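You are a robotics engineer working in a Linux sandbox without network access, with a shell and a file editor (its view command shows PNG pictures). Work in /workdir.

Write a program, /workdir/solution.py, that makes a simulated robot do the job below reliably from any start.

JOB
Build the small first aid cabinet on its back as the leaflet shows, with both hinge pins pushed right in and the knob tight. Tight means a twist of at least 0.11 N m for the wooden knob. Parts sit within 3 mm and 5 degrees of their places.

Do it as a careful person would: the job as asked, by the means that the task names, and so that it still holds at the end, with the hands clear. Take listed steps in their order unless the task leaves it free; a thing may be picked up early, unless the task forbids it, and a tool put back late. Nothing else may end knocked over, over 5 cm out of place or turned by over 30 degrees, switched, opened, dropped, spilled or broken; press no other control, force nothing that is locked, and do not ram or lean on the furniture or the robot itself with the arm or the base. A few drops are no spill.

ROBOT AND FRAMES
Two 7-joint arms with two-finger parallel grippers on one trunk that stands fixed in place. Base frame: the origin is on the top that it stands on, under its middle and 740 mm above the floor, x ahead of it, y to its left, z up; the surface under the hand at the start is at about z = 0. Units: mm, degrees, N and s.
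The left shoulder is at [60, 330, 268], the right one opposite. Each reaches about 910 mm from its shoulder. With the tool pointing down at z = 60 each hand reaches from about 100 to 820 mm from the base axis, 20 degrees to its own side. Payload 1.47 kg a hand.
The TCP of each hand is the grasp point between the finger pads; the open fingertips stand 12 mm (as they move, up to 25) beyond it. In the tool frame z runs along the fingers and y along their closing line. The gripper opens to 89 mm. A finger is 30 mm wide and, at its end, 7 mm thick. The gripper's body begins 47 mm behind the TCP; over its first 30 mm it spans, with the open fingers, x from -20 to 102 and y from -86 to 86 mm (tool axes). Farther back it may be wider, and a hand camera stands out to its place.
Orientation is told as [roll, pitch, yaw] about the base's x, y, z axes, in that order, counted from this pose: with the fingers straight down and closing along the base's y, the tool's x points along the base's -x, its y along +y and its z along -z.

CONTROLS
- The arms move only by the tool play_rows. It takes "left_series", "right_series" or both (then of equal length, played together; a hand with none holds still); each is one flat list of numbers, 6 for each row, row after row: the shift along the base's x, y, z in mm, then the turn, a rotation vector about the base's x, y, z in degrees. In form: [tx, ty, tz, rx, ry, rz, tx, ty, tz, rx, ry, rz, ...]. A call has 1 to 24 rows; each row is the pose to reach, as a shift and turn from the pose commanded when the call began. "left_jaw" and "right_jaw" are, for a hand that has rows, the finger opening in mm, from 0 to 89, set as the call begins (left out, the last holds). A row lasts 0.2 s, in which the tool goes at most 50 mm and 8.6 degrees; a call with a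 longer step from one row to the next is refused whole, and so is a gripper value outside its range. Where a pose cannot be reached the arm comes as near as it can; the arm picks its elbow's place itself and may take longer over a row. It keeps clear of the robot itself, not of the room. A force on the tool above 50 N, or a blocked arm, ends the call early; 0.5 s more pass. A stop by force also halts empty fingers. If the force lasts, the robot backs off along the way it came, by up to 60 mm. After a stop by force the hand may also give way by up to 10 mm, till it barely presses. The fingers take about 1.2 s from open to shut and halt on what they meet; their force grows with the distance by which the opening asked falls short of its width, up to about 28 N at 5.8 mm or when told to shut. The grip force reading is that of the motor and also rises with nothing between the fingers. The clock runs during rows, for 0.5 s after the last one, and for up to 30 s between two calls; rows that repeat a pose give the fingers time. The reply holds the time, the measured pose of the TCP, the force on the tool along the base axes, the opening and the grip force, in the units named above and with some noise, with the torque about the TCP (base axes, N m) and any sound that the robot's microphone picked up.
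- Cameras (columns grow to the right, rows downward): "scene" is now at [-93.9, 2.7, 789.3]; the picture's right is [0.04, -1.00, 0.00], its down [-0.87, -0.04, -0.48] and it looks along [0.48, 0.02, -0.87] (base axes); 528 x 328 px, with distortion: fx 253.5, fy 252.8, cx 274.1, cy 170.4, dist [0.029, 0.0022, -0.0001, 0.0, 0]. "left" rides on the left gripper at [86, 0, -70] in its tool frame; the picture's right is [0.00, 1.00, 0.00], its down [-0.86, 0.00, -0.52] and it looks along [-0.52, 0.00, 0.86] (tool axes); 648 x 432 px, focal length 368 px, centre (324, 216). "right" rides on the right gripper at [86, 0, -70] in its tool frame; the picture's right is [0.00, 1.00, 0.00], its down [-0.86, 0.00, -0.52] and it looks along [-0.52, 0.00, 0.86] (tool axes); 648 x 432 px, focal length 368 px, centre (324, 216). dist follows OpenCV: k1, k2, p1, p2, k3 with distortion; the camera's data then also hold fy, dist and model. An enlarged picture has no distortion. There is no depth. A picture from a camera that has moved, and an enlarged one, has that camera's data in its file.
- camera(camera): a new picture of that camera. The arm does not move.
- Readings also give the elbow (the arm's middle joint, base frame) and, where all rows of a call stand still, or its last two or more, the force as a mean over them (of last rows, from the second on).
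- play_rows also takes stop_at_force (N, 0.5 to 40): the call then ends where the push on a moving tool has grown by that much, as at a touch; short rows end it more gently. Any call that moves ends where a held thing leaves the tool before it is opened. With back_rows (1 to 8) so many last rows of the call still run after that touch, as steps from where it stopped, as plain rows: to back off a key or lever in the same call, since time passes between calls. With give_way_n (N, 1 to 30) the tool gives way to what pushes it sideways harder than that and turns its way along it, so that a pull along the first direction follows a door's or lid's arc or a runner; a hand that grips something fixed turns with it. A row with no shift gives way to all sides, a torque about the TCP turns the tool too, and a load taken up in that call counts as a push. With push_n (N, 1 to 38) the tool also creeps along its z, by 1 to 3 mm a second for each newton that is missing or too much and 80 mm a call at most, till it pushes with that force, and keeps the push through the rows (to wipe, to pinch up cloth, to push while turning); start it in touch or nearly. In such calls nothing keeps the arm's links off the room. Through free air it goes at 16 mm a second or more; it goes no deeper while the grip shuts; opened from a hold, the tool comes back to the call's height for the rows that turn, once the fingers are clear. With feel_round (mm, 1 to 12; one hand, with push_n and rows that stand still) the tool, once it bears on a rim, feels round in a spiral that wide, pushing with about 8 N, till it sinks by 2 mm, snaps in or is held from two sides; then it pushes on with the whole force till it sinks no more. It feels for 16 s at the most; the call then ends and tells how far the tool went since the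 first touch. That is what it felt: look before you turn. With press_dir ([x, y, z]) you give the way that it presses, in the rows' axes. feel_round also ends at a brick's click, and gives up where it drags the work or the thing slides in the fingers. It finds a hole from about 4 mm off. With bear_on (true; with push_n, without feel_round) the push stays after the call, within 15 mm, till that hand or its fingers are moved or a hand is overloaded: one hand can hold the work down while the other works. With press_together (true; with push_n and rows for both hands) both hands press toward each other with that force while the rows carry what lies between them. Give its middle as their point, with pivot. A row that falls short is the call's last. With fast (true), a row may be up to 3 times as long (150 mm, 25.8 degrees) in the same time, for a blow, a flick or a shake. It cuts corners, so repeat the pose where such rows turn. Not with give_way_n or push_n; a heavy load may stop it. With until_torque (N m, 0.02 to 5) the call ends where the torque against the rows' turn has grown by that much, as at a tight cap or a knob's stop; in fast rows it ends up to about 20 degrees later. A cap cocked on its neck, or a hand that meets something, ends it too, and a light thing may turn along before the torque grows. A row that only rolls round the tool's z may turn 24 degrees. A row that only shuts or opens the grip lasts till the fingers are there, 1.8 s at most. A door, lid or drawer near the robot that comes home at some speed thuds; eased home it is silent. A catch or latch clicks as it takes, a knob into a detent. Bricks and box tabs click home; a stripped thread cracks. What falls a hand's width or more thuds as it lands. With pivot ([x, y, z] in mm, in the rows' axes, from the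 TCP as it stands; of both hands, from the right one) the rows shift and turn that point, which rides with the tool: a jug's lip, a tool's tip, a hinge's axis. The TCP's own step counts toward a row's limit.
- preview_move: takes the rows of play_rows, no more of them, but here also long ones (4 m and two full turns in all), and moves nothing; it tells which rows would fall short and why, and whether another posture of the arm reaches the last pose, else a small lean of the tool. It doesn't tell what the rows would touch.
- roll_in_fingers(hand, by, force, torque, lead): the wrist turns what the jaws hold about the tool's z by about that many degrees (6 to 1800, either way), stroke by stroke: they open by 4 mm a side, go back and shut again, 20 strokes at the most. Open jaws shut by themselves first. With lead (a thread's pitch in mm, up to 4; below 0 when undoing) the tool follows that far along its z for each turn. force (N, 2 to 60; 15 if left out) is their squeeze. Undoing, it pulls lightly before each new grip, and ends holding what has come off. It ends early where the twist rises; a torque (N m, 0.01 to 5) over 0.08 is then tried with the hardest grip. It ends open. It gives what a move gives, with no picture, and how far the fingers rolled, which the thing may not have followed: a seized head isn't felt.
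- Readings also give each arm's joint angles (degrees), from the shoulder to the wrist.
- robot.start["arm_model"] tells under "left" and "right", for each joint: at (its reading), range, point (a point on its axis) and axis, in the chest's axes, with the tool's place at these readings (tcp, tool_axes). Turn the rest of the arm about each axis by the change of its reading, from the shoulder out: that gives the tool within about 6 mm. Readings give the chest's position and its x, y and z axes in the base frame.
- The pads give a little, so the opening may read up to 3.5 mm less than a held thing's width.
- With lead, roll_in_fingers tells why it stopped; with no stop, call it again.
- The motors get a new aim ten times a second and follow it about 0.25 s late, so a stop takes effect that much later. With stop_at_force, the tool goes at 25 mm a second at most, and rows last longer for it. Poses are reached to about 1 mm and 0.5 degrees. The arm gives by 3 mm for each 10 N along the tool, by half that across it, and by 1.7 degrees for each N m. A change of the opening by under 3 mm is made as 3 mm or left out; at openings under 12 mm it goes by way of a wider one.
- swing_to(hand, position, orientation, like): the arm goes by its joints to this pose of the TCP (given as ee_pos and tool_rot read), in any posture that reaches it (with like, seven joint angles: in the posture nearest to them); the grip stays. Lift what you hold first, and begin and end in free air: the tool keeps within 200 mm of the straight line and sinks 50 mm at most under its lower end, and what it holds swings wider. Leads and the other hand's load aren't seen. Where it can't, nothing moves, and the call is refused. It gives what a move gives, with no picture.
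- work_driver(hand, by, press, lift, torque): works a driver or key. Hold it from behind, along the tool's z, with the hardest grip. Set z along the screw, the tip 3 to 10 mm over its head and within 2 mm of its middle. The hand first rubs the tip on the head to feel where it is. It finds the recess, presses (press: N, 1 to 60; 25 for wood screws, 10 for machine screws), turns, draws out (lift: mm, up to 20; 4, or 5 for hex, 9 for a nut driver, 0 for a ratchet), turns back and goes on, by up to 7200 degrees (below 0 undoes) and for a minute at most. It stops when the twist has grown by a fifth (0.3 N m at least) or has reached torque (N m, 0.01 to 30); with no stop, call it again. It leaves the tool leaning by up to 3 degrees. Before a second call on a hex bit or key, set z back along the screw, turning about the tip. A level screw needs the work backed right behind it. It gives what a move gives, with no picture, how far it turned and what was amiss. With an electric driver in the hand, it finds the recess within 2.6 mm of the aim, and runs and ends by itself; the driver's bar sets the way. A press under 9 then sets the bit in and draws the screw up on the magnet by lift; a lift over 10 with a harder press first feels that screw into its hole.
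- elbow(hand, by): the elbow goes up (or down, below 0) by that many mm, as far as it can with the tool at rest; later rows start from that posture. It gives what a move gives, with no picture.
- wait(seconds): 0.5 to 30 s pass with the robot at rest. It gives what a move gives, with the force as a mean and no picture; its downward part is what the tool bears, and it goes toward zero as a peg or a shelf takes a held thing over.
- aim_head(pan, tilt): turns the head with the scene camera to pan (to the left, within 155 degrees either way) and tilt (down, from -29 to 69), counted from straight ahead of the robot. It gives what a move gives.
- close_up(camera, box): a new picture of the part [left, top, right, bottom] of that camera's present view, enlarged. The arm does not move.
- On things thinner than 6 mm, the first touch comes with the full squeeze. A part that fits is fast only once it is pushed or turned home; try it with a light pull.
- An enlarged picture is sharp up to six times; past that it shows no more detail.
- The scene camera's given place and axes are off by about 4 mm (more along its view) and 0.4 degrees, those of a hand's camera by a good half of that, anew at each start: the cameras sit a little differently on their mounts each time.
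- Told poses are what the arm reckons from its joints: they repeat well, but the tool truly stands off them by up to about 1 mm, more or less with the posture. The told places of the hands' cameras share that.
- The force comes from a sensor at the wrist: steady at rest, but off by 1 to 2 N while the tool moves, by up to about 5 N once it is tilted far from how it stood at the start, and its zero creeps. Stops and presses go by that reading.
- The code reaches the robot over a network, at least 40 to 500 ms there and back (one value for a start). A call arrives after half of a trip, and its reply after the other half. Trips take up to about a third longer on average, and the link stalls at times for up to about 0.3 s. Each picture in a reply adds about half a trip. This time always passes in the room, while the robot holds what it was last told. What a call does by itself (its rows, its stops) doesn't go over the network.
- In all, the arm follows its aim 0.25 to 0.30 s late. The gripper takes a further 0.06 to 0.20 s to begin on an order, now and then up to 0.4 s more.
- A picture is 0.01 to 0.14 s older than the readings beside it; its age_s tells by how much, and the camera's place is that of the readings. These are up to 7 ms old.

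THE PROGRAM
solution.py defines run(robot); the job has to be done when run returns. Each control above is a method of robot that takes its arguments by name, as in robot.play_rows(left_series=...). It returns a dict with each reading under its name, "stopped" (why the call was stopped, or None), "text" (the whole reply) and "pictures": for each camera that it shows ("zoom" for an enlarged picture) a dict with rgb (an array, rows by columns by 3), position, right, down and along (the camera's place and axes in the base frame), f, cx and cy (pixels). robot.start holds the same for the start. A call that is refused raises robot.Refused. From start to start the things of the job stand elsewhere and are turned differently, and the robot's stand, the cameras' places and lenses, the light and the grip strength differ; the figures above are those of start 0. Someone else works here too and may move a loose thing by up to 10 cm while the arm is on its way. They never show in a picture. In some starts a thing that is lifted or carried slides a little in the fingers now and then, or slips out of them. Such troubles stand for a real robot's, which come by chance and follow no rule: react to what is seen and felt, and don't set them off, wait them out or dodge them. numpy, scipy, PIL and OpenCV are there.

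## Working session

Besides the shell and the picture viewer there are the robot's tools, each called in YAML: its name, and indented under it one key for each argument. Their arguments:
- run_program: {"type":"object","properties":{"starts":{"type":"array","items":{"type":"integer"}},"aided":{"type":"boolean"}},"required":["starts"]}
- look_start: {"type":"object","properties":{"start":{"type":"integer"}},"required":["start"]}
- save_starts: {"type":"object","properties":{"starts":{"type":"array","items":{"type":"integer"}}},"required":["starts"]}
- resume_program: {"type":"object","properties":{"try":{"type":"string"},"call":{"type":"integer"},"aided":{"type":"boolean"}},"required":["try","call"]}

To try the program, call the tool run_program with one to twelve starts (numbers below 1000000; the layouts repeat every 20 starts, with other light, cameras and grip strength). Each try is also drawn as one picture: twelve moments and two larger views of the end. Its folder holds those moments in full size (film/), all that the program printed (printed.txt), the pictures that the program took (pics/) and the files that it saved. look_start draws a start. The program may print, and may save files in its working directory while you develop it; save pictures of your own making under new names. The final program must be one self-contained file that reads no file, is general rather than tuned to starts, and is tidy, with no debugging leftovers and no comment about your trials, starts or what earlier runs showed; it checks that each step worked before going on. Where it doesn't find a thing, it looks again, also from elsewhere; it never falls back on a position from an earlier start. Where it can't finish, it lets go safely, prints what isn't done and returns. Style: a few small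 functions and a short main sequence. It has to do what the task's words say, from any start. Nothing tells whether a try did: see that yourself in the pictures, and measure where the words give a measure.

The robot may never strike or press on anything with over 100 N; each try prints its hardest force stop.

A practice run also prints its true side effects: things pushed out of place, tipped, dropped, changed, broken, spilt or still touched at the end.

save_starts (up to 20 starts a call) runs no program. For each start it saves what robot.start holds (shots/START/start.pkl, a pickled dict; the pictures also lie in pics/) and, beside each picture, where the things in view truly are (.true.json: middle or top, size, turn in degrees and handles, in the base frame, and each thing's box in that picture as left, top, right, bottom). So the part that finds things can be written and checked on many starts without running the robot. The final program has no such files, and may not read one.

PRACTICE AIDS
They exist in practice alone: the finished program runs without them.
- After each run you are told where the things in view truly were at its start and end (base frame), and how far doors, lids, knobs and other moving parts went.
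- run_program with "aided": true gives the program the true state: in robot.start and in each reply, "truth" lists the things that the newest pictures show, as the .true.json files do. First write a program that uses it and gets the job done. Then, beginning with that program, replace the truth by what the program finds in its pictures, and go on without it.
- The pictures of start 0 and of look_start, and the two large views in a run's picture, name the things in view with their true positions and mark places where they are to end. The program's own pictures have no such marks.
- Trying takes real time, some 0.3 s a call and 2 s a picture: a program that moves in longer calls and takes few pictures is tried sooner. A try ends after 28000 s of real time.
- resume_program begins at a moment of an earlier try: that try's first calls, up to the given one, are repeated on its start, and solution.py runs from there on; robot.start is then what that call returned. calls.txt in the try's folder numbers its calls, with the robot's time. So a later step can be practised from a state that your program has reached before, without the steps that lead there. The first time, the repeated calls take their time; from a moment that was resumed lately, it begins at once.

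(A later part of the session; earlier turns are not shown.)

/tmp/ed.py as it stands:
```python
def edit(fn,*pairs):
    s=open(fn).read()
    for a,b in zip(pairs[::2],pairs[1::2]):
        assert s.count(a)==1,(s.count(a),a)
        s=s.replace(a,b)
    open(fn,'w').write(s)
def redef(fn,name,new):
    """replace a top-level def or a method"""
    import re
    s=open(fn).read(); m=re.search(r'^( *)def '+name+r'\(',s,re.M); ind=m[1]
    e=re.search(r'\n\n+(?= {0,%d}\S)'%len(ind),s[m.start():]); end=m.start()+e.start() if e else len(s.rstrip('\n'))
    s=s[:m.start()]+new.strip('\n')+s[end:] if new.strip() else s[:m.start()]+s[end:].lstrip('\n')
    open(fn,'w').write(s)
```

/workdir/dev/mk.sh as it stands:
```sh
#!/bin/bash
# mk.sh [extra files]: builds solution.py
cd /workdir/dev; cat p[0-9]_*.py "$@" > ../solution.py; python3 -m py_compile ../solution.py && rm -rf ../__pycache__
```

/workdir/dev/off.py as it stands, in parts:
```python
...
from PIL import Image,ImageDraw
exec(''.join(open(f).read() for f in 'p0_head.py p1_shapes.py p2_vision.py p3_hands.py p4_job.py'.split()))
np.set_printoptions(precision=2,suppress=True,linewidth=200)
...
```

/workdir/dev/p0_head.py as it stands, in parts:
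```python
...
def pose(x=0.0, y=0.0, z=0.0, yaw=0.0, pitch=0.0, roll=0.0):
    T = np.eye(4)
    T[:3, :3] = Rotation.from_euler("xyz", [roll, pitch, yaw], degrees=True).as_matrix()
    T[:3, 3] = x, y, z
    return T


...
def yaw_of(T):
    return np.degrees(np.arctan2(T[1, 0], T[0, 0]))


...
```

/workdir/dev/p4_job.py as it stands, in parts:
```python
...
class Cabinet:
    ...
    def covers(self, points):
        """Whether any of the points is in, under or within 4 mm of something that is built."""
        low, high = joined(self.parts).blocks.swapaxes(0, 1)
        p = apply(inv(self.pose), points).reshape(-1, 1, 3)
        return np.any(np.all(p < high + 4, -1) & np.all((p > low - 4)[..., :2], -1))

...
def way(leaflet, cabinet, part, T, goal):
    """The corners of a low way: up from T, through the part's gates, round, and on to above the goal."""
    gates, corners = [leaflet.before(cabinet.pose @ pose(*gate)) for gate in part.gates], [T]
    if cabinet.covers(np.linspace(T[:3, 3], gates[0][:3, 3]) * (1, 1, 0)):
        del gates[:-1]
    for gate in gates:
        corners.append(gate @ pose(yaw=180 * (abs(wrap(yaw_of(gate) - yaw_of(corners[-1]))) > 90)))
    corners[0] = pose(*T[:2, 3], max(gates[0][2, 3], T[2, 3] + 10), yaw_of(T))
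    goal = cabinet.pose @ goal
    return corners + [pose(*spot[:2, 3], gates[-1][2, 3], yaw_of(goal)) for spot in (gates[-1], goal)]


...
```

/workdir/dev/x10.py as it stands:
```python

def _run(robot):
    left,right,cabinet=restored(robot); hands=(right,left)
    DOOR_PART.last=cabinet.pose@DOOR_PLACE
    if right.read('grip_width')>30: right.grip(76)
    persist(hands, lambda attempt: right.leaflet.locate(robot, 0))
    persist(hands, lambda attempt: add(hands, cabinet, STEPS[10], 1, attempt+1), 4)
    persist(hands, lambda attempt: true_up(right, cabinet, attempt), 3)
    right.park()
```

```bash
cd /workdir/dev; cat p0_head.py p1_shapes.py
```

```text
"""Builds the first aid cabinet of the leaflet, lying on its back.

Every part is found by fitting its outline to pictures of the hand cameras; the scene camera only
shows where the leaflet stands, to keep the hands off it. Each step is checked, and tried again if
it did not work. A pose is a 4 x 4 matrix in mm. A part's origin is the middle of its top face,
with x along its length and z up.
"""
import itertools
from contextlib import suppress
from dataclasses import dataclass

import cv2
import numpy as np
from scipy.spatial.transform import Rotation


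class Trouble(Exception):
    """A step did not work."""


class Blocked(Trouble):
    """A hand did not get where it was sent."""


# ---------------------------------------------------------------- poses

def pose(x=0.0, y=0.0, z=0.0, yaw=0.0, pitch=0.0, roll=0.0):
    T = np.eye(4)
    T[:3, :3] = Rotation.from_euler("xyz", [roll, pitch, yaw], degrees=True).as_matrix()
    T[:3, 3] = x, y, z
    return T


def nudge(step):
    """The pose for a shift and a rotation vector in degrees."""
    T = pose(*step[:3])
    T[:3, :3] = Rotation.from_rotvec(step[3:], degrees=True).as_matrix()
    return T


def as_step(T):
    return np.r_[T[:3, 3], Rotation.from_matrix(T[:3, :3]).as_rotvec(degrees=True)]


def inv(T):
    return np.linalg.inv(T)


def apply(T, points):
    return np.asarray(points, float) @ T[:3, :3].T + T[:3, 3]


def yaw_of(T):
    return np.degrees(np.arctan2(T[1, 0], T[0, 0]))


def wrap(angle):
    return (angle + 180) % 360 - 180


def level(T):
    return pose(*T[:3, 3], yaw_of(T))


def distance(T, point):
    """How far a pose is from a point, seen from above."""
    return np.linalg.norm(T[:2, 3] - point[:2])


def unit(v):
    return v / np.maximum(np.linalg.norm(v, axis=-1, keepdims=True), 1e-9)


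# ---------------------------------------------------------------- shapes of the parts

# Weights of red, green and blue under which a material is brighter than what is around it.
PALE, RED, SHADED_RED, GREEN = (0.5, 0.5, 0), (1.5, -1.5, 0), (0.7, -1, -1), (-0.5, 1, 0)
SHADED_PALE, BRASS, STEEL, SHINY = (2, 0, -2), (0, 1, -1.5), (-0.2, 0, 1), (1, 0, -0.4)


def edge(a, b, out, tint, gap=4.0):
    """Rows of [point, tangent, outward direction, tint] along a straight edge."""
    a, b = np.array(a, float), np.array(b, float)
    count = max(2, round(np.linalg.norm(b - a) / gap))
    points = a + (b - a) * ((np.arange(count) + 1) / (count + 1))[:, None]
    return np.c_[points, np.tile(np.r_[unit(b - a), out, tint], (count, 1))]


def outline(corners, z=0.0, tint=PALE, gap=4.0):
    """The rim of a level face, anticlockwise round the material."""
    corners = np.c_[corners, np.full(len(corners), z)]
    return np.vstack([edge(a, b, np.cross(unit(b - a), (0, 0, 1)), tint, gap)
                      for a, b in zip(corners, np.roll(corners, -1, 0))])


def rectangle(length, width, x=0.0, y=0.0):
    return [(x + i * length / 2, y + j * width / 2) for i, j in ((-1, -1), (1, -1), (1, 1), (-1, 1))]


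def block(length, width, top, foot, x=0.0, y=0.0):
    return [(x - length / 2, y - width / 2, foot), (x + length / 2, y + width / 2, top)]


class Shape:
    """What shows of a part (fixed edges, and contours that depend on the eye) and what it hides."""

    def __init__(self, edges, blocks, contours=()):
        self.edges = np.vstack([np.zeros((0, 12)), *edges])
        self.blocks, self.contours = np.array(blocks, float), contours

    def seen_from(self, eye):
        return np.vstack([self.edges, *(contour(eye) for contour in self.contours)])


def board(length, thick, height, cuts=(), cut_width=13, cut_depth=5, extra=()):
    """A board on edge, with grooves or notches at the given places in its +y face."""
    corners = rectangle(length, thick)
    for x in sorted(cuts, reverse=True):
        a, b, c, d = rectangle(cut_width, cut_depth, x, (thick - cut_depth) / 2)
        corners[-1:-1] = c, b, a, d
    return Shape([outline(corners, gap=3)], [block(length, thick, 0, -height), *extra])


def turned(profile, tint, frame=np.eye(4)):
    """The contour, for any eye, of a round piece given by (radius, z) from foot to top."""
    profile = np.array(profile, float)
    normals = unit(np.diff(profile, axis=0))[:, ::-1] * (1, -1)
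    angles = np.linspace(0, 2 * np.pi, 36, endpoint=False)
    radial = np.c_[np.cos(angles), np.sin(angles), 0 * angles]

    def contour(eye):
        eye = apply(inv(frame), eye)
        facing = [n[0] * (radial @ eye - r) + n[1] * (eye[2] - z) > 0 for (r, z), n in zip(profile, normals)]
        rows = []
        for i, (r, z) in enumerate(profile[1:-1]):
            n = normals[i] + normals[i + 1]
            rim = np.c_[r * radial + (0, 0, z), np.cross((0, 0, 1), radial), n[0] * radial + (0, 0, n[1]), [tint] * 36]
            rows.append(rim[facing[i] != facing[i + 1]])
        for (r, z), (r2, z2), n in zip(profile, profile[1:], normals):
            cosine = (r * n[0] - n[1] * (eye[2] - z)) / (n[0] * np.hypot(*eye[:2]) + 1e-9)
            for turn in (-1, 1) if abs(cosine) < 1 else ():
                out = pose(yaw=np.degrees(np.arctan2(eye[1], eye[0]) + turn * np.arccos(cosine)))[:3, 0]
                rows.append(edge(r * out + (0, 0, z), r2 * out + (0, 0, z2), out, tint, gap=1.5))
        return carried(frame, np.vstack(rows))
    return contour


def bar(length, width, height):
    """The contour, for any eye above it, of a red square bar with shaded ends."""
    rim = outline(rectangle(length, width), tint=RED, gap=3)
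    rim[rim[:, 6] != 0, 9:] = SHADED_RED

    def contour(eye):
        rows = rim.copy()
        rows[np.sum((eye - rim[:, :3]) * rim[:, 6:9], 1) > 0, 2] -= height
        return rows
    return contour


def carried(T, rows):
    return np.c_[apply(T, rows[:, :3]), rows[:, 3:6] @ T[:3, :3].T, rows[:, 6:9] @ T[:3, :3].T, rows[:, 9:]]


END_X, SHELF_X, RAIL_X, SIDE_Y = (-126, 126), (-42, 42), (-100, -16, 68), 83
GROOVES = END_X + SHELF_X
MORTISES = [rectangle(41, 13, x, y)[::-1] for x in (-85, 85) for y in (-SIDE_Y, SIDE_Y)]

PANEL = Shape([outline(c) for c in [rectangle(280, 190), *MORTISES]], [block(280, 190, 0, -12)])
PANEL_CORNER = Shape([edge((-100, -95, 0), (100, -95, 0), (0, -1, 0), PALE),
                      edge((140, -80, -12), (140, 95, -12), (1, 0, 0), SHADED_PALE)], PANEL.blocks)
HINGE_SIDE = board(280, 12, 66, GROOVES + RAIL_X, extra=[block(18, 14, 12, -18, x, -13) for x in (-131, 131)])
PLAIN_SIDE = board(280, 12, 66, GROOVES + tuple(-x for x in RAIL_X))
END_BOARD = board(163, 12, 66)
SHELF = board(163, 12, 58, [0], 10, 4)
DIVIDER = board(79, 9, 50)
RAIL = Shape([], [block(163, 12, 0, -12)], [bar(163, 12, 12)])
CROSS = [apply(pose(yaw=yaw), (x, y, 0))[:2] for yaw in (0, 90, 180, 270) for x, y in ((33, -11), (33, 11), (11, 11))]
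DOOR = Shape([outline(rectangle(280, 178)), outline(rectangle(200, 104)[::-1]), outline(CROSS, 12, GREEN),
              *(edge((x + 9 * s, -90, 2), (x + 9 * s, -97, 2), (s, 0, 0), SHINY, 1)
                for x in (-112.5, 112.5) for s in (-1, 1))],
             [*(block(280, 37, 0, -12, 0, y) for y in (-70.5, 70.5)), *(block(40, 178, 0, -12, x) for x in (-120, 120)),
              block(66, 22, 12, 0), block(22, 66, 12, 0),
              *(block(18, 36, 2, -12, x, -85) for x in (-112.5, 112.5))])
BORE = Shape([outline([4.2 * pose(yaw=-yaw)[:2, 0] for yaw in range(0, 360, 20)])], [block(12, 12, 0, -16)])
UPENDED = pose(z=-30, pitch=180)
KNOB = Shape([], [block(21, 21, -4, -14), block(12, 12, -14, -30)],
             [turned([(0, -14), (15, -14), (15, -4), (0, 0)], RED), turned([(0, -30), (9, -30), (9, -14)], RED),
              lambda eye: carried(UPENDED, BORE.edges if unit(eye)[2] < -0.5 else BORE.edges[:0])])
PIN = Shape([], [block(14, 8, 4, -6, 7.5)],
            [turned([(0, 0), (5, 0), (6, 1), (6, 14), (5, 15), (0, 15)], BRASS, pose(pitch=90)),
             turned([(0, -39), (1, -39), (2, -35), (2, 0)], STEEL, pose(pitch=90))])
SHEET = carried(pose(pitch=-60), outline(rectangle(308, 420, 154), gap=20))


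def joined(parts):
    """One shape from (shape, pose) pairs that stand square to each other."""
    edges, blocks = [], []
    for shape, T in parts:
        edges.append(carried(T, shape.edges))
        blocks.extend(np.sort(apply(T, shape.blocks), axis=1))
    return Shape(edges, blocks)
```

```bash
cd /workdir/dev; cat > /tmp/e.py <<'E'
from ed import *
edit('p4_job.py','''    if cabinet.covers(np.linspace(T[:3, 3], gates[0][:3, 3]) * (1, 1, 0)):
        del gates[:-1]
''','''    if cabinet.covers(T[:3, 3] * (1, 1, 0)):
        gates = [pose(*gates[-1][:3, 3], yaw_of(T))]
    elif cabinet.covers(np.linspace(T[:3, 3], gates[0][:3, 3]) * (1, 1, 0)):
        del gates[:-1]
''')
E
PYTHONPATH=/tmp python3 /tmp/e.py; grep -n "def before" -A8 p2_vision.py; ./mk.sh devtools.py state.py x10.py
```

```text
184:    def before(self, T):
185-        """A pose, drawn back towards the robot if that is needed to leave a hand room."""
186-        return pose(min(self.foot[0] - 55 - T[0, 3], 0)) @ T
187-
188-    def clearance(self, points):
189-        """About how far the nearest of the points is from the stand or the wall."""
190-        if self.foot is None:
191-            return np.inf
192-        x, y, z = (points - self.foot).T
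```

resume_program:
  try: "068_start173"
  call: 591
  aided: true

```text
start 173: the program ran to its end; ended at 1269 s after 104 calls; force stops 0; side effects: none; picture: runs/070_start173/film.png
truly, at the start (base frame, mm): cabinet back panel middle [405.0, -68.0, 6.0], turned -97.0 degrees; hinge side middle [303.0, 206.0, 47.0], turned 164.0 degrees; plain side middle [289.0, 158.0, 41.0], turned 164.0 degrees; end board middle [351.0, 369.0, 46.0], turned -106.0 degrees; grooved shelf middle [326.0, 284.0, 42.0], turned -106.0 degrees; end board middle [339.0, 327.0, 46.0], turned -106.0 degrees; grooved shelf middle [314.0, 242.0, 42.0], turned -106.0 degrees; divider middle [347.0, -571.0, 30.0], turned -35.0 degrees; guard rail middle [130.0, -51.0, 6.0], turned -18.0 degrees; guard rail middle [196.0, -195.0, 6.0], turned -2.0 degrees; guard rail middle [223.0, 0.0, 6.0], turned -13.0 degrees; glazed cabinet door middle [374.0, -338.0, 30.0], turned 179.0 degrees; hinge pin middle [269.0, -517.0, 13.0], turned -125.0 degrees; wooden knob middle [546.0, -500.0, 15.0], turned -105.0 degrees; door rest middle [374.0, -344.0, 9.0], turned -1.0 degrees; board stand middle [320.0, 263.0, 15.0], turned -106.0 degrees
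truly, at the end (base frame, mm): cabinet back panel middle [405.0, -68.0, 6.0], turned -97.0 degrees; hinge side middle [315.0, -57.0, 46.0], turned -97.0 degrees; plain side middle [487.0, -78.0, 40.0], turned 83.0 degrees; grooved shelf middle [400.0, -109.0, 41.0], turned 83.0 degrees; grooved shelf middle [411.0, -26.0, 41.0], turned -97.0 degrees; divider middle [405.0, -67.0, 37.0], turned 83.0 degrees; guard rail middle [418.0, 31.0, 72.0], turned -97.0 degrees; guard rail middle [407.0, -52.0, 72.0], turned -97.0 degrees; guard rail middle [396.0, -135.0, 72.0], turned 83.0 degrees; glazed cabinet door middle [399.0, -68.0, 90.0], turned -97.0 degrees; hinge pin middle [232.0, -492.0, 13.0], turned -125.0 degrees; hinge pin middle [269.0, -517.0, 13.0], turned -125.0 degrees; wooden knob middle [546.0, -500.0, 15.0], turned -105.0 degrees; red knob middle [305.0, 465.0, 16.0], turned -90.0 degrees; pin block middle [302.0, -540.0, 8.0], turned -125.0 degrees; long glazing bead middle [380.0, 550.0, 9.0], turned 0.0 degrees
1181 TROUBLE the cabinet is not to be seen
1265 DOOR [0.5 1.5] 0.0 truth [0.8 1.1] like [0.82, 0.99]
end 1268.7 16 pics
```

```bash
cd /workdir/dev; ./mk.sh; awk 'length>120' ../solution.py; wc -l ../solution.py; python3 -m pyflakes ../solution.py 2>&1 | head; mkdir -p old/v71; cp p[0-9]_*.py ../solution.py old/v71/; grep -n "open(\|pickle\|truth" ../solution.py
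```

```text
1251 ../solution.py
python3.13: No module named pyflakes
```

run_program:
  starts: [310,311,312,313,314,315,316,317,318,319]

```text
start 310: the program ran to its end; ended at 1846 s after 873 calls; force stops 0; side effects: none; picture: runs/071_start310/film.png
truly, at the start (base frame, mm): cabinet back panel middle [385.0, 20.0, 6.0], turned -90.0 degrees; hinge side middle [365.0, 252.0, 47.0], turned 180.0 degrees; plain side middle [365.0, 201.0, 41.0], turned 180.0 degrees; end board middle [366.0, 421.0, 46.0], turned -90.0 degrees; grooved shelf middle [365.0, 333.0, 42.0], turned -90.0 degrees; end board middle [365.0, 377.0, 46.0], turned -90.0 degrees; grooved shelf middle [365.0, 289.0, 42.0], turned -90.0 degrees; divider middle [355.0, -451.0, 30.0], turned -28.0 degrees; guard rail middle [191.0, 158.0, 6.0], turned -6.0 degrees; guard rail middle [156.0, -40.0, 6.0], turned 22.0 degrees; guard rail middle [224.0, -36.0, 6.0], turned -4.0 degrees; glazed cabinet door middle [360.0, -238.0, 30.0], turned 180.0 degrees; hinge pin middle [231.0, -386.0, 13.0], turned -118.0 degrees; hinge pin middle [271.0, -407.0, 13.0], turned -118.0 degrees; wooden knob middle [577.0, -288.0, 15.0], turned -128.0 degrees; board stand middle [365.0, 311.0, 15.0], turned -90.0 degrees
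truly, at the end (base frame, mm): cabinet back panel middle [384.0, 21.0, 6.0], turned -90.0 degrees; hinge side middle [294.0, 22.0, 46.0], turned -90.0 degrees; plain side middle [468.0, 21.0, 40.0], turned 90.0 degrees; end board middle [385.0, -105.0, 45.0], turned -90.0 degrees; grooved shelf middle [385.0, -21.0, 41.0], turned 90.0 degrees; end board middle [385.0, 148.0, 45.0], turned -90.0 degrees; grooved shelf middle [385.0, 64.0, 41.0], turned -90.0 degrees; divider middle [384.0, 21.0, 37.0], turned 90.0 degrees; guard rail middle [384.0, 37.0, 72.0], turned 90.0 degrees; guard rail middle [384.0, 121.0, 72.0], turned -90.0 degrees; guard rail middle [384.0, -46.0, 72.0], turned -90.0 degrees; glazed cabinet door middle [378.0, 21.0, 90.0], turned -90.0 degrees; wooden knob middle [456.0, 21.0, 105.0], turned -33.0 degrees; red knob middle [305.0, 565.0, 16.0], turned -90.0 degrees; pin block middle [306.0, -425.0, 8.0], turned -117.0 degrees; short glazing bead middle [415.0, 560.0, 9.0], turned -90.0 degrees

start 311: the program ran to its end; ended at 1950 s after 935 calls; force stops 0; side effects: none; picture: runs/071_start311/film.png
truly, at the start (base frame, mm): cabinet back panel middle [386.0, -49.0, 6.0], turned -95.0 degrees; hinge side middle [337.0, 201.0, 47.0], turned -167.0 degrees; plain side middle [348.0, 152.0, 41.0], turned -167.0 degrees; end board middle [300.0, 367.0, 46.0], turned -77.0 degrees; grooved shelf middle [319.0, 281.0, 42.0], turned -77.0 degrees; end board middle [310.0, 324.0, 46.0], turned -77.0 degrees; grooved shelf middle [329.0, 238.0, 42.0], turned -77.0 degrees; divider middle [241.0, -483.0, 30.0], turned 12.0 degrees; guard rail middle [191.0, 9.0, 6.0], turned 19.0 degrees; guard rail middle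 [162.0, -207.0, 6.0], turned -18.0 degrees; guard rail middle [250.0, -52.0, 6.0], turned 1.0 degrees; glazed cabinet door middle [366.0, -327.0, 30.0], turned 178.0 degrees; wooden knob middle [365.0, -497.0, 15.0], turned -84.0 degrees; door rest middle [366.0, -334.0, 9.0], turned -2.0 degrees; leaflet middle [629.0, -80.0, 133.0], turned -90.0 degrees; board stand middle [324.0, 259.0, 15.0], turned -77.0 degrees
truly, at the end (base frame, mm): cabinet back panel middle [386.0, -48.0, 6.0], turned -95.0 degrees; hinge side middle [296.0, -41.0, 46.0], turned -95.0 degrees; plain side middle [469.0, -55.0, 40.0], turned 85.0 degrees; end board middle [376.0, -174.0, 45.0], turned -94.0 degrees; grooved shelf middle [383.0, -90.0, 41.0], turned 85.0 degrees; end board middle [396.0, 77.0, 45.0], turned -95.0 degrees; grooved shelf middle [390.0, -7.0, 41.0], turned -95.0 degrees; divider middle [386.0, -48.0, 37.0], turned 85.0 degrees; guard rail middle [387.0, -33.0, 72.0], turned 86.0 degrees; guard rail middle [394.0, 51.0, 72.0], turned -94.0 degrees; guard rail middle [380.0, -116.0, 72.0], turned -94.0 degrees; glazed cabinet door middle [379.0, -48.0, 90.0], turned -95.0 degrees; wooden knob middle [456.0, -54.0, 105.0], turned 7.0 degrees; red knob middle [305.0, 465.0, 16.0], turned -90.0 degrees; long glazing bead middle [380.0, 550.0, 9.0], turned 0.0 degrees; first aid sign middle [230.0, 540.0, 6.0], turned 180.0 degrees

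start 312: the program ran to its end; ended at 1551 s after 820 calls; force stops 0; side effects: none; picture: runs/071_start312/film.png
truly, at the start (base frame, mm): cabinet back panel middle [387.0, 22.0, 6.0], turned -87.0 degrees; hinge side middle [336.0, 304.0, 47.0], turned 170.0 degrees; plain side middle [327.0, 254.0, 41.0], turned 170.0 degrees; end board middle [366.0, 471.0, 46.0], turned -100.0 degrees; grooved shelf middle [350.0, 384.0, 42.0], turned -100.0 degrees; end board middle [358.0, 427.0, 46.0], turned -100.0 degrees; grooved shelf middle [343.0, 341.0, 42.0], turned -100.0 degrees; divider middle [344.0, -404.0, 30.0], turned 14.0 degrees; guard rail middle [165.0, 119.0, 6.0], turned -30.0 degrees; guard rail middle [197.0, -58.0, 6.0], turned 0.0 degrees; guard rail middle [239.0, 47.0, 6.0], turned -4.0 degrees; glazed cabinet door middle [360.0, -238.0, 30.0], turned 180.0 degrees; wooden knob middle [443.0, -435.0, 15.0], turned -120.0 degrees; red knob middle [305.0, 565.0, 16.0], turned -90.0 degrees; first aid sign middle [230.0, 640.0, 6.0], turned 180.0 degrees; long glazing bead middle [380.0, 650.0, 9.0], turned 0.0 degrees
truly, at the end (base frame, mm): cabinet back panel middle [387.0, 21.0, 6.0], turned -86.0 degrees; hinge side middle [297.0, 15.0, 46.0], turned -86.0 degrees; plain side middle [470.0, 27.0, 40.0], turned 94.0 degrees; end board middle [395.0, -105.0, 45.0], turned -86.0 degrees; grooved shelf middle [390.0, -21.0, 41.0], turned 94.0 degrees; end board middle [378.0, 147.0, 45.0], turned -86.0 degrees; grooved shelf middle [384.0, 63.0, 41.0], turned -86.0 degrees; divider middle [387.0, 22.0, 37.0], turned 94.0 degrees; guard rail middle [381.0, 121.0, 72.0], turned 94.0 degrees; guard rail middle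 [386.0, 37.0, 72.0], turned -86.0 degrees; guard rail middle [392.0, -47.0, 72.0], turned 94.0 degrees; glazed cabinet door middle [380.0, 20.0, 90.0], turned -86.0 degrees; wooden knob middle [457.0, 26.0, 105.0], turned -18.0 degrees; red knob middle [305.0, 565.0, 16.0], turned -90.0 degrees; pin block middle [291.0, -418.0, 8.0], turned -76.0 degrees; short glazing bead middle [415.0, 560.0, 9.0], turned -90.0 degrees

start 313: the program ran to its end; ended at 1563 s after 834 calls; force stops 0; side effects: none; picture: runs/071_start313/film.png
truly, at the start (base frame, mm): cabinet back panel middle [405.0, -68.0, 6.0], turned -97.0 degrees; hinge side middle [303.0, 206.0, 47.0], turned 164.0 degrees; plain side middle [289.0, 158.0, 41.0], turned 164.0 degrees; end board middle [351.0, 369.0, 46.0], turned -106.0 degrees; grooved shelf middle [326.0, 284.0, 42.0], turned -106.0 degrees; end board middle [339.0, 327.0, 46.0], turned -106.0 degrees; grooved shelf middle [314.0, 242.0, 42.0], turned -106.0 degrees; divider middle [347.0, -571.0, 30.0], turned -35.0 degrees; guard rail middle [130.0, -51.0, 6.0], turned -18.0 degrees; guard rail middle [196.0, -195.0, 6.0], turned -2.0 degrees; guard rail middle [223.0, 0.0, 6.0], turned -13.0 degrees; glazed cabinet door middle [374.0, -338.0, 30.0], turned 179.0 degrees; hinge pin middle [269.0, -517.0, 13.0], turned -125.0 degrees; wooden knob middle [546.0, -500.0, 15.0], turned -105.0 degrees; door rest middle [374.0, -344.0, 9.0], turned -1.0 degrees; leaflet middle [629.0, -80.0, 133.0], turned -90.0 degrees
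truly, at the end (base frame, mm): cabinet back panel middle [405.0, -68.0, 6.0], turned -97.0 degrees; hinge side middle [316.0, -57.0, 46.0], turned -97.0 degrees; plain side middle [488.0, -78.0, 40.0], turned 83.0 degrees; end board middle [389.0, -193.0, 45.0], turned -97.0 degrees; grooved shelf middle [400.0, -110.0, 41.0], turned 83.0 degrees; end board middle [421.0, 57.0, 45.0], turned -97.0 degrees; grooved shelf middle [410.0, -26.0, 41.0], turned -97.0 degrees; divider middle [405.0, -68.0, 37.0], turned 83.0 degrees; guard rail middle [418.0, 31.0, 72.0], turned -97.0 degrees; guard rail middle [407.0, -52.0, 72.0], turned -97.0 degrees; guard rail middle [397.0, -135.0, 72.0], turned -97.0 degrees; glazed cabinet door middle [399.0, -68.0, 90.0], turned -97.0 degrees; wooden knob middle [476.0, -77.0, 105.0], turned -20.0 degrees; red knob middle [305.0, 465.0, 16.0], turned -90.0 degrees; pin block middle [301.0, -540.0, 8.0], turned -124.0 degrees; long glazing bead middle [380.0, 550.0, 9.0], turned 0.0 degrees

start 314: the program ran to its end; ended at 1990 s after 1081 calls; force stops 0; side effects: none; picture: runs/071_start314/film.png
truly, at the start (base frame, mm): cabinet back panel middle [367.0, 15.0, 6.0], turned -89.0 degrees; hinge side middle [379.0, 295.0, 47.0], turned 173.0 degrees; plain side middle [373.0, 245.0, 41.0], turned 173.0 degrees; end board middle [398.0, 463.0, 46.0], turned -97.0 degrees; grooved shelf middle [388.0, 376.0, 42.0], turned -97.0 degrees; end board middle [393.0, 420.0, 46.0], turned -97.0 degrees; grooved shelf middle [383.0, 332.0, 42.0], turned -97.0 degrees; divider middle [313.0, -399.0, 30.0], turned 4.0 degrees; guard rail middle [179.0, 126.0, 6.0], turned 13.0 degrees; guard rail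 middle [158.0, -70.0, 6.0], turned 16.0 degrees; guard rail middle [230.0, 29.0, 6.0], turned -4.0 degrees; glazed cabinet door middle [360.0, -238.0, 30.0], turned 180.0 degrees; hinge pin middle [218.0, -406.0, 13.0], turned -86.0 degrees; wooden knob middle [539.0, -319.0, 15.0], turned -88.0 degrees; board stand middle [385.0, 354.0, 15.0], turned -97.0 degrees; door rest middle [360.0, -245.0, 9.0], turned 0.0 degrees
truly, at the end (base frame, mm): cabinet back panel middle [366.0, 15.0, 6.0], turned -89.0 degrees; hinge side middle [276.0, 14.0, 46.0], turned -90.0 degrees; plain side middle [450.0, 16.0, 40.0], turned 91.0 degrees; end board middle [368.0, -111.0, 45.0], turned -89.0 degrees; grooved shelf middle [367.0, -27.0, 41.0], turned 91.0 degrees; end board middle [366.0, 141.0, 45.0], turned -89.0 degrees; grooved shelf middle [366.0, 57.0, 41.0], turned -89.0 degrees; divider middle [366.0, 15.0, 37.0], turned 90.0 degrees; guard rail middle [366.0, 31.0, 72.0], turned 91.0 degrees; guard rail middle [366.0, 115.0, 72.0], turned -89.0 degrees; guard rail middle [367.0, -53.0, 72.0], turned 91.0 degrees; glazed cabinet door middle [359.0, 15.0, 90.0], turned -89.0 degrees; wooden knob middle [436.0, 16.0, 105.0], turned -63.0 degrees; red knob middle [305.0, 565.0, 16.0], turned -90.0 degrees; pin block middle [259.0, -403.0, 8.0], turned -86.0 degrees; short glazing bead middle [415.0, 560.0, 9.0], turned -90.0 degrees

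start 315: the program ran to its end; ended at 1912 s after 977 calls; force stops 0; side effects: none; picture: runs/071_start315/film.png
truly, at the start (base frame, mm): cabinet back panel middle [381.0, 24.0, 6.0], turned -92.0 degrees; hinge side middle [299.0, 302.0, 47.0], turned -166.0 degrees; plain side middle [311.0, 253.0, 41.0], turned -166.0 degrees; end board middle [259.0, 467.0, 46.0], turned -76.0 degrees; grooved shelf middle [280.0, 381.0, 42.0], turned -76.0 degrees; end board middle [270.0, 424.0, 46.0], turned -76.0 degrees; grooved shelf middle [290.0, 339.0, 42.0], turned -76.0 degrees; divider middle [318.0, -431.0, 30.0], turned -7.0 degrees; guard rail middle [178.0, 103.0, 6.0], turned 17.0 degrees; guard rail middle [150.0, -81.0, 6.0], turned -9.0 degrees; guard rail middle [242.0, 36.0, 6.0], turned 9.0 degrees; glazed cabinet door middle [360.0, -238.0, 30.0], turned 180.0 degrees; hinge pin middle [179.0, -413.0, 13.0], turned -97.0 degrees; hinge pin middle [224.0, -419.0, 13.0], turned -97.0 degrees; wooden knob middle [538.0, -359.0, 15.0], turned -100.0 degrees; leaflet middle [620.0, 159.0, 133.0], turned -90.0 degrees
truly, at the end (base frame, mm): cabinet back panel middle [381.0, 23.0, 6.0], turned -92.0 degrees; hinge side middle [291.0, 26.0, 46.0], turned -92.0 degrees; plain side middle [464.0, 22.0, 40.0], turned 88.0 degrees; end board middle [378.0, -102.0, 45.0], turned -91.0 degrees; grooved shelf middle [380.0, -19.0, 41.0], turned 89.0 degrees; end board middle [385.0, 150.0, 45.0], turned -91.0 degrees; grooved shelf middle [382.0, 66.0, 41.0], turned -91.0 degrees; divider middle [381.0, 23.0, 37.0], turned 88.0 degrees; guard rail middle [381.0, 40.0, 72.0], turned 89.0 degrees; guard rail middle [384.0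, 123.0, 72.0], turned -91.0 degrees; guard rail middle [379.0, -45.0, 72.0], turned 89.0 degrees; glazed cabinet door middle [375.0, 23.0, 90.0], turned -92.0 degrees; wooden knob middle [453.0, 21.0, 105.0], turned 173.0 degrees; red knob middle [305.0, 565.0, 16.0], turned -90.0 degrees; pin block middle [262.0, -423.0, 8.0], turned -98.0 degrees; short glazing bead middle [415.0, 560.0, 9.0], turned -90.0 degrees

start 316: the program ran to its end; ended at 1559 s after 856 calls; force stops 0; side effects: none; picture: runs/071_start316/film.png
truly, at the start (base frame, mm): cabinet back panel middle [392.0, 34.0, 6.0], turned -96.0 degrees; hinge side middle [334.0, 290.0, 47.0], turned -174.0 degrees; plain side middle [339.0, 240.0, 41.0], turned -174.0 degrees; end board middle [317.0, 459.0, 46.0], turned -84.0 degrees; grooved shelf middle [326.0, 371.0, 42.0], turned -84.0 degrees; end board middle [321.0, 415.0, 46.0], turned -84.0 degrees; grooved shelf middle [330.0, 327.0, 42.0], turned -84.0 degrees; divider middle [323.0, -438.0, 30.0], turned 0.0 degrees; guard rail middle [132.0, 8.0, 6.0], turned -15.0 degrees; guard rail middle [193.0, -103.0, 6.0], turned 5.0 degrees; guard rail middle [240.0, 72.0, 6.0], turned 4.0 degrees; glazed cabinet door middle [373.0, -250.0, 30.0], turned 180.0 degrees; hinge pin middle [228.0, -438.0, 13.0], turned -90.0 degrees; wooden knob middle [432.0, -385.0, 15.0], turned -77.0 degrees; board stand middle [328.0, 349.0, 15.0], turned -84.0 degrees; leaflet middle [629.0, 20.0, 133.0], turned -90.0 degrees
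truly, at the end (base frame, mm): cabinet back panel middle [392.0, 35.0, 6.0], turned -96.0 degrees; hinge side middle [302.0, 43.0, 46.0], turned -96.0 degrees; plain side middle [475.0, 27.0, 40.0], turned 84.0 degrees; end board middle [379.0, -91.0, 45.0], turned -96.0 degrees; grooved shelf middle [388.0, -7.0, 41.0], turned 84.0 degrees; end board middle [404.0, 160.0, 45.0], turned -96.0 degrees; grooved shelf middle [396.0, 77.0, 41.0], turned -96.0 degrees; divider middle [392.0, 34.0, 37.0], turned 84.0 degrees; guard rail middle [401.0, 134.0, 72.0], turned 85.0 degrees; guard rail middle [393.0, 51.0, 72.0], turned -95.0 degrees; guard rail middle [384.0, -33.0, 72.0], turned 85.0 degrees; glazed cabinet door middle [383.0, 35.0, 90.0], turned -96.0 degrees; wooden knob middle [461.0, 27.0, 105.0], turned -165.0 degrees; red knob middle [305.0, 565.0, 16.0], turned -90.0 degrees; pin block middle [267.0, -438.0, 8.0], turned -90.0 degrees; short glazing bead middle [415.0, 560.0, 9.0], turned -90.0 degrees

start 317: the program ran to its end; ended at 1527 s after 830 calls; force stops 0; side effects: none; picture: runs/071_start317/film.png
truly, at the start (base frame, mm): cabinet back panel middle [385.0, -55.0, 6.0], turned -93.0 degrees; hinge side middle [273.0, 192.0, 47.0], turned 170.0 degrees; plain side middle [264.0, 142.0, 41.0], turned 170.0 degrees; end board middle [302.0, 358.0, 46.0], turned -100.0 degrees; grooved shelf middle [287.0, 272.0, 42.0], turned -100.0 degrees; end board middle [295.0, 315.0, 46.0], turned -100.0 degrees; grooved shelf middle [280.0, 228.0, 42.0], turned -100.0 degrees; divider middle [261.0, -555.0, 30.0], turned -35.0 degrees; guard rail middle [141.0, -16.0, 6.0], turned -15.0 degrees; guard rail middle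 [174.0, -205.0, 6.0], turned -9.0 degrees; guard rail middle [218.0, -15.0, 6.0], turned 7.0 degrees; glazed cabinet door middle [366.0, -323.0, 30.0], turned -179.0 degrees; wooden knob middle [514.0, -501.0, 15.0], turned -74.0 degrees; door rest middle [366.0, -329.0, 9.0], turned 1.0 degrees; leaflet middle [624.0, -84.0, 133.0], turned -89.0 degrees; board stand middle [283.0, 250.0, 15.0], turned -100.0 degrees
truly, at the end (base frame, mm): cabinet back panel middle [385.0, -54.0, 6.0], turned -93.0 degrees; hinge side middle [295.0, -50.0, 46.0], turned -93.0 degrees; plain side middle [468.0, -58.0, 40.0], turned 87.0 degrees; end board middle [378.0, -180.0, 45.0], turned -93.0 degrees; grooved shelf middle [383.0, -96.0, 41.0], turned 87.0 degrees; end board middle [391.0, 72.0, 45.0], turned -93.0 degrees; grooved shelf middle [387.0, -12.0, 41.0], turned -93.0 degrees; divider middle [385.0, -54.0, 37.0], turned 87.0 degrees; guard rail middle [390.0, 45.0, 72.0], turned -93.0 degrees; guard rail middle [386.0, -38.0, 72.0], turned -93.0 degrees; guard rail middle [382.0, -122.0, 72.0], turned -93.0 degrees; glazed cabinet door middle [377.0, -54.0, 90.0], turned -93.0 degrees; wooden knob middle [454.0, -58.0, 105.0], turned 16.0 degrees; red knob middle [305.0, 465.0, 16.0], turned -90.0 degrees; long glazing bead middle [380.0, 550.0, 9.0], turned 0.0 degrees; pin block middle [216.0, -523.0, 8.0], turned -125.0 degrees

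start 318: the program ran to its end; ended at 1856 s after 957 calls; force stops 0; side effects: none; picture: runs/071_start318/film.png
truly, at the start (base frame, mm): cabinet back panel middle [379.0, 20.0, 6.0], turned -94.0 degrees; hinge side middle [379.0, 281.0, 47.0], turned 163.0 degrees; plain side middle [364.0, 233.0, 41.0], turned 163.0 degrees; end board middle [430.0, 443.0, 46.0], turned -107.0 degrees; grooved shelf middle [404.0, 359.0, 42.0], turned -107.0 degrees; end board middle [417.0, 401.0, 46.0], turned -107.0 degrees; grooved shelf middle [391.0, 317.0, 42.0], turned -107.0 degrees; divider middle [321.0, -445.0, 30.0], turned -20.0 degrees; guard rail middle [162.0, 142.0, 6.0], turned 19.0 degrees; guard rail middle [170.0, -32.0, 6.0], turned 21.0 degrees; guard rail middle [245.0, 36.0, 6.0], turned 0.0 degrees; glazed cabinet door middle [360.0, -238.0, 30.0], turned 180.0 degrees; hinge pin middle [190.0, -396.0, 13.0], turned -110.0 degrees; hinge pin middle [232.0, -412.0, 13.0], turned -110.0 degrees; wooden knob middle [503.0, -406.0, 15.0], turned -52.0 degrees; board stand middle [397.0, 338.0, 15.0], turned -107.0 degrees
truly, at the end (base frame, mm): cabinet back panel middle [379.0, 21.0, 6.0], turned -94.0 degrees; hinge side middle [290.0, 28.0, 46.0], turned -94.0 degrees; plain side middle [463.0, 15.0, 40.0], turned 86.0 degrees; end board middle [370.0, -104.0, 45.0], turned -94.0 degrees; grooved shelf middle [376.0, -21.0, 41.0], turned 86.0 degrees; end board middle [389.0, 147.0, 45.0], turned -94.0 degrees; grooved shelf middle [383.0, 63.0, 41.0], turned -94.0 degrees; divider middle [379.0, 21.0, 37.0], turned 86.0 degrees; guard rail middle [388.0, 121.0, 72.0], turned 86.0 degrees; guard rail middle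 [381.0, 37.0, 72.0], turned -94.0 degrees; guard rail middle [375.0, -47.0, 72.0], turned 86.0 degrees; glazed cabinet door middle [373.0, 22.0, 90.0], turned -95.0 degrees; hinge pin middle [273.0, -100.0, 84.0], turned -94.0 degrees; wooden knob middle [451.0, 16.0, 105.0], turned -139.0 degrees; red knob middle [305.0, 565.0, 16.0], turned -90.0 degrees; pin block middle [270.0, -425.0, 8.0], turned -110.0 degrees

start 319: the program ran to its end; ended at 1912 s after 978 calls; force stops 0; side effects: none; picture: runs/071_start319/film.png
truly, at the start (base frame, mm): cabinet back panel middle [316.0, -19.0, 6.0], turned -90.0 degrees; hinge side middle [258.0, 239.0, 47.0], turned -172.0 degrees; plain side middle [265.0, 188.0, 41.0], turned -172.0 degrees; end board middle [234.0, 406.0, 46.0], turned -82.0 degrees; grooved shelf middle [246.0, 319.0, 42.0], turned -82.0 degrees; end board middle [240.0, 363.0, 46.0], turned -82.0 degrees; grooved shelf middle [253.0, 275.0, 42.0], turned -82.0 degrees; divider middle [320.0, -449.0, 30.0], turned -5.0 degrees; guard rail middle [99.0, 63.0, 6.0], turned 5.0 degrees; guard rail middle [126.0, -178.0, 6.0], turned 3.0 degrees; guard rail middle [170.0, -52.0, 6.0], turned 9.0 degrees; glazed cabinet door middle [313.0, -276.0, 30.0], turned 179.0 degrees; hinge pin middle [225.0, -440.0, 13.0], turned -95.0 degrees; wooden knob middle [497.0, -360.0, 15.0], turned -109.0 degrees; leaflet middle [579.0, -30.0, 133.0], turned -90.0 degrees; door rest middle [312.0, -283.0, 9.0], turned -1.0 degrees
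truly, at the end (base frame, mm): cabinet back panel middle [314.0, -17.0, 6.0], turned -90.0 degrees; hinge side middle [224.0, -16.0, 46.0], turned -90.0 degrees; plain side middle [398.0, -17.0, 40.0], turned 90.0 degrees; end board middle [314.0, -143.0, 45.0], turned -90.0 degrees; grooved shelf middle [314.0, -59.0, 41.0], turned 90.0 degrees; end board middle [315.0, 109.0, 45.0], turned -90.0 degrees; grooved shelf middle [315.0, 25.0, 41.0], turned -90.0 degrees; divider middle [314.0, -17.0, 37.0], turned 90.0 degrees; guard rail middle [315.0, 83.0, 72.0], turned 90.0 degrees; guard rail middle [315.0, -1.0, 72.0], turned -90.0 degrees; guard rail middle [315.0, -85.0, 72.0], turned -90.0 degrees; glazed cabinet door middle [307.0, -17.0, 90.0], turned -90.0 degrees; hinge pin middle [218.0, 112.0, 84.0], turned 90.0 degrees; wooden knob middle [385.0, -17.0, 105.0], turned 86.0 degrees; red knob middle [255.0, 515.0, 16.0], turned -90.0 degrees; short glazing bead middle [365.0, 510.0, 9.0], turned -90.0 degrees
```

```bash
cd /workdir/dev; for s in 310 311 312 313 314 315 316 317 318 319; do echo -n "$s printed: [$(cat ../runs/071_start$s/printed.txt 2>/dev/null)] "; ls ../runs/071_start$s/pics | grep -c png; done; ls ../runs/071_start310; cat pins.py; cat u.py
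cat > /tmp/m.py <<'E'
import numpy as np
E={310:((384,21,-90),(378,21),(456,21),(294,22),(468,21)),311:((386,-48,-95),(379,-48),(456,-54),(296,-41),(469,-55)),312:((387,21,-86),(380,20),(457,26),(297,15),(470,27)),313:((405,-68,-97),(399,-68),(476,-77),(316,-57),(488,-78)),314:((366,15,-89),(359,15),(436,16),(276,14),(450,16)),315:((381,23,-92),(375,23),(453,21),(291,26),(464,22)),316:((392,35,-96),(383,35),(461,27),(302,43),(475,27)),317:((385,-54,-93),(377,-54),(454,-58),(295,-50),(468,-58)),318:((379,21,-94),(373,22),(451,16),(290,28),(463,15)),319:((314,-17,-90),(307,-17),(385,-17),(224,-16),(398,-17))}
for s,((x,y,a),*r) in E.items():
    c,n=np.cos(np.radians(a)),np.sin(np.radians(a)); R=np.array([[c,-n],[n,c]])
    print(s,[((np.array(p)-(x,y))@R-w).round(1).tolist() for p,w in zip(r,((0,-7),(0,70.5),(0,-90),(0,83)))])
E
python3 /tmp/m.py
```

```text
310 printed: [] 151
311 printed: [] 164
312 printed: [] 148
313 printed: [] 149
314 printed: [] 172
315 printed: [] 163
316 printed: [] 152
317 printed: [] 152
318 printed: [] 157
319 printed: [] 170
calls.txt
film
film.png
pics
printed.txt
solution.py
# pins.py RUN start:x,y,yaw ... : the last close view of each pin in an unaided run
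from off import *
run=int(sys.argv[1]); ims=[]
for a in sys.argv[2:]:
    s,c=a.split(':'); x,y,yaw=map(float,c.split(',')); C=pose(x,y,12,yaw)
    d=f'/workdir/runs/{run:03d}_start{s}'
    fs=sorted(glob.glob(d+'/pics/*.png'),key=lambda f:int(os.path.basename(f).split('_')[0]))
    for place in (pose(140,-97,72),pose(-140,-97,72,180)):
        for i in range(len(fs)-1,0,-1):
            j=json.load(open(fs[i][:-4]+'.json')); j['rgb']=np.zeros((432,648,3)); p=Picture(j,camera_pose(j))
            pt=(C@place)[:3,3]; uv=p.project(pt); dist=np.linalg.norm(pt-p.camera[:3,3])
            if dist<235 and 40<uv[0]<608 and 30<uv[1]<300: break
        r=int(32*p.f/dist); u,v=int(uv[0]),int(uv[1])
        im=Image.open(fs[i]).convert('RGB').crop((u-r,v-r,u+r,v+r)).resize((300,300),Image.BICUBIC)
        ImageDraw.Draw(im).text((4,4),f'{s} pic {i}/{len(fs)} d {dist:.0f}',fill='cyan'); ims.append(im)
mont(ims,int(os.environ.get('C',5)))
import sys,glob,os,json
from PIL import Image,ImageDraw
run,s=sys.argv[1:3]; d=f'/workdir/runs/{int(run):03d}_start{s}'
fs=sorted(glob.glob(d+'/pics/*.png'),key=lambda f:int(os.path.basename(f).split('_')[0]))
calls=[l.split() for l in open(d+'/calls.txt') if l.split()[3]=='camera']
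print(len(fs),len(calls))
idx=eval('['+sys.argv[3]+']'); k=float(os.environ.get('K',0.66)); C=int(os.environ.get('C',3))
ims=[]
for i in idx:
    f=fs[i]; im=Image.open(f).convert('RGB').resize((int(648*k),int(432*k)))
    j=json.load(open(f[:-4]+'.json'))
    ImageDraw.Draw(im).text((5,5),f"{i} {os.path.basename(f)} call {calls[i-len(fs) if i>=0 else i][:2]} {[round(x) for x in j['position']]}",fill='yellow'); ims.append(im)
W,H=ims[0].size; M=Image.new('RGB',(W*C,H*((len(ims)+C-1)//C)))
for n,im in enumerate(ims): M.paste(im,(n%C*W,n//C*H))
M.save('/workdir/pics/a.png')
310 [[-0.0, 1.0], [0.0, 1.5], [-1.0, 0.0], [0.0, 1.0]]
311 [[0.6, 0.0], [-0.1, -0.2], [0.9, -0.3], [-0.3, 0.3]]
312 [[0.5, -0.1], [-0.1, -0.3], [-0.3, -0.2], [-0.2, 0.2]]
313 [[0.7, 1.0], [0.3, 1.1], [-0.1, 0.3], [-0.2, 0.6]]
314 [[-0.1, 0.0], [0.2, -0.5], [-0.6, -0.0], [0.5, 1.0]]
315 [[0.2, 1.0], [-0.5, 1.5], [0.1, -0.0], [-1.9, -0.0]]
316 [[0.9, -2.0], [0.7, -1.0], [1.5, -0.3], [-0.7, 0.4]]
317 [[0.4, -1.0], [0.4, -1.4], [0.7, -0.1], [-0.3, 0.1]]
318 [[-0.6, 0.9], [-0.0, 1.7], [-0.8, 0.7], [0.1, 1.2]]
319 [[-0.0, 0.0], [0.0, 0.5], [-1.0, 0.0], [0.0, 1.0]]
```

```bash
cd /workdir/dev; C=4 python3 pins.py 71 310:384,21,-90 311:386,-48,-95 312:387,21,-86 313:405,-68,-97 314:366,15,-89 315:381,23,-92 316:392,35,-96 317:385,-54,-93 318:379,21,-94 319:314,-17,-90
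```

```text
(no output)
```

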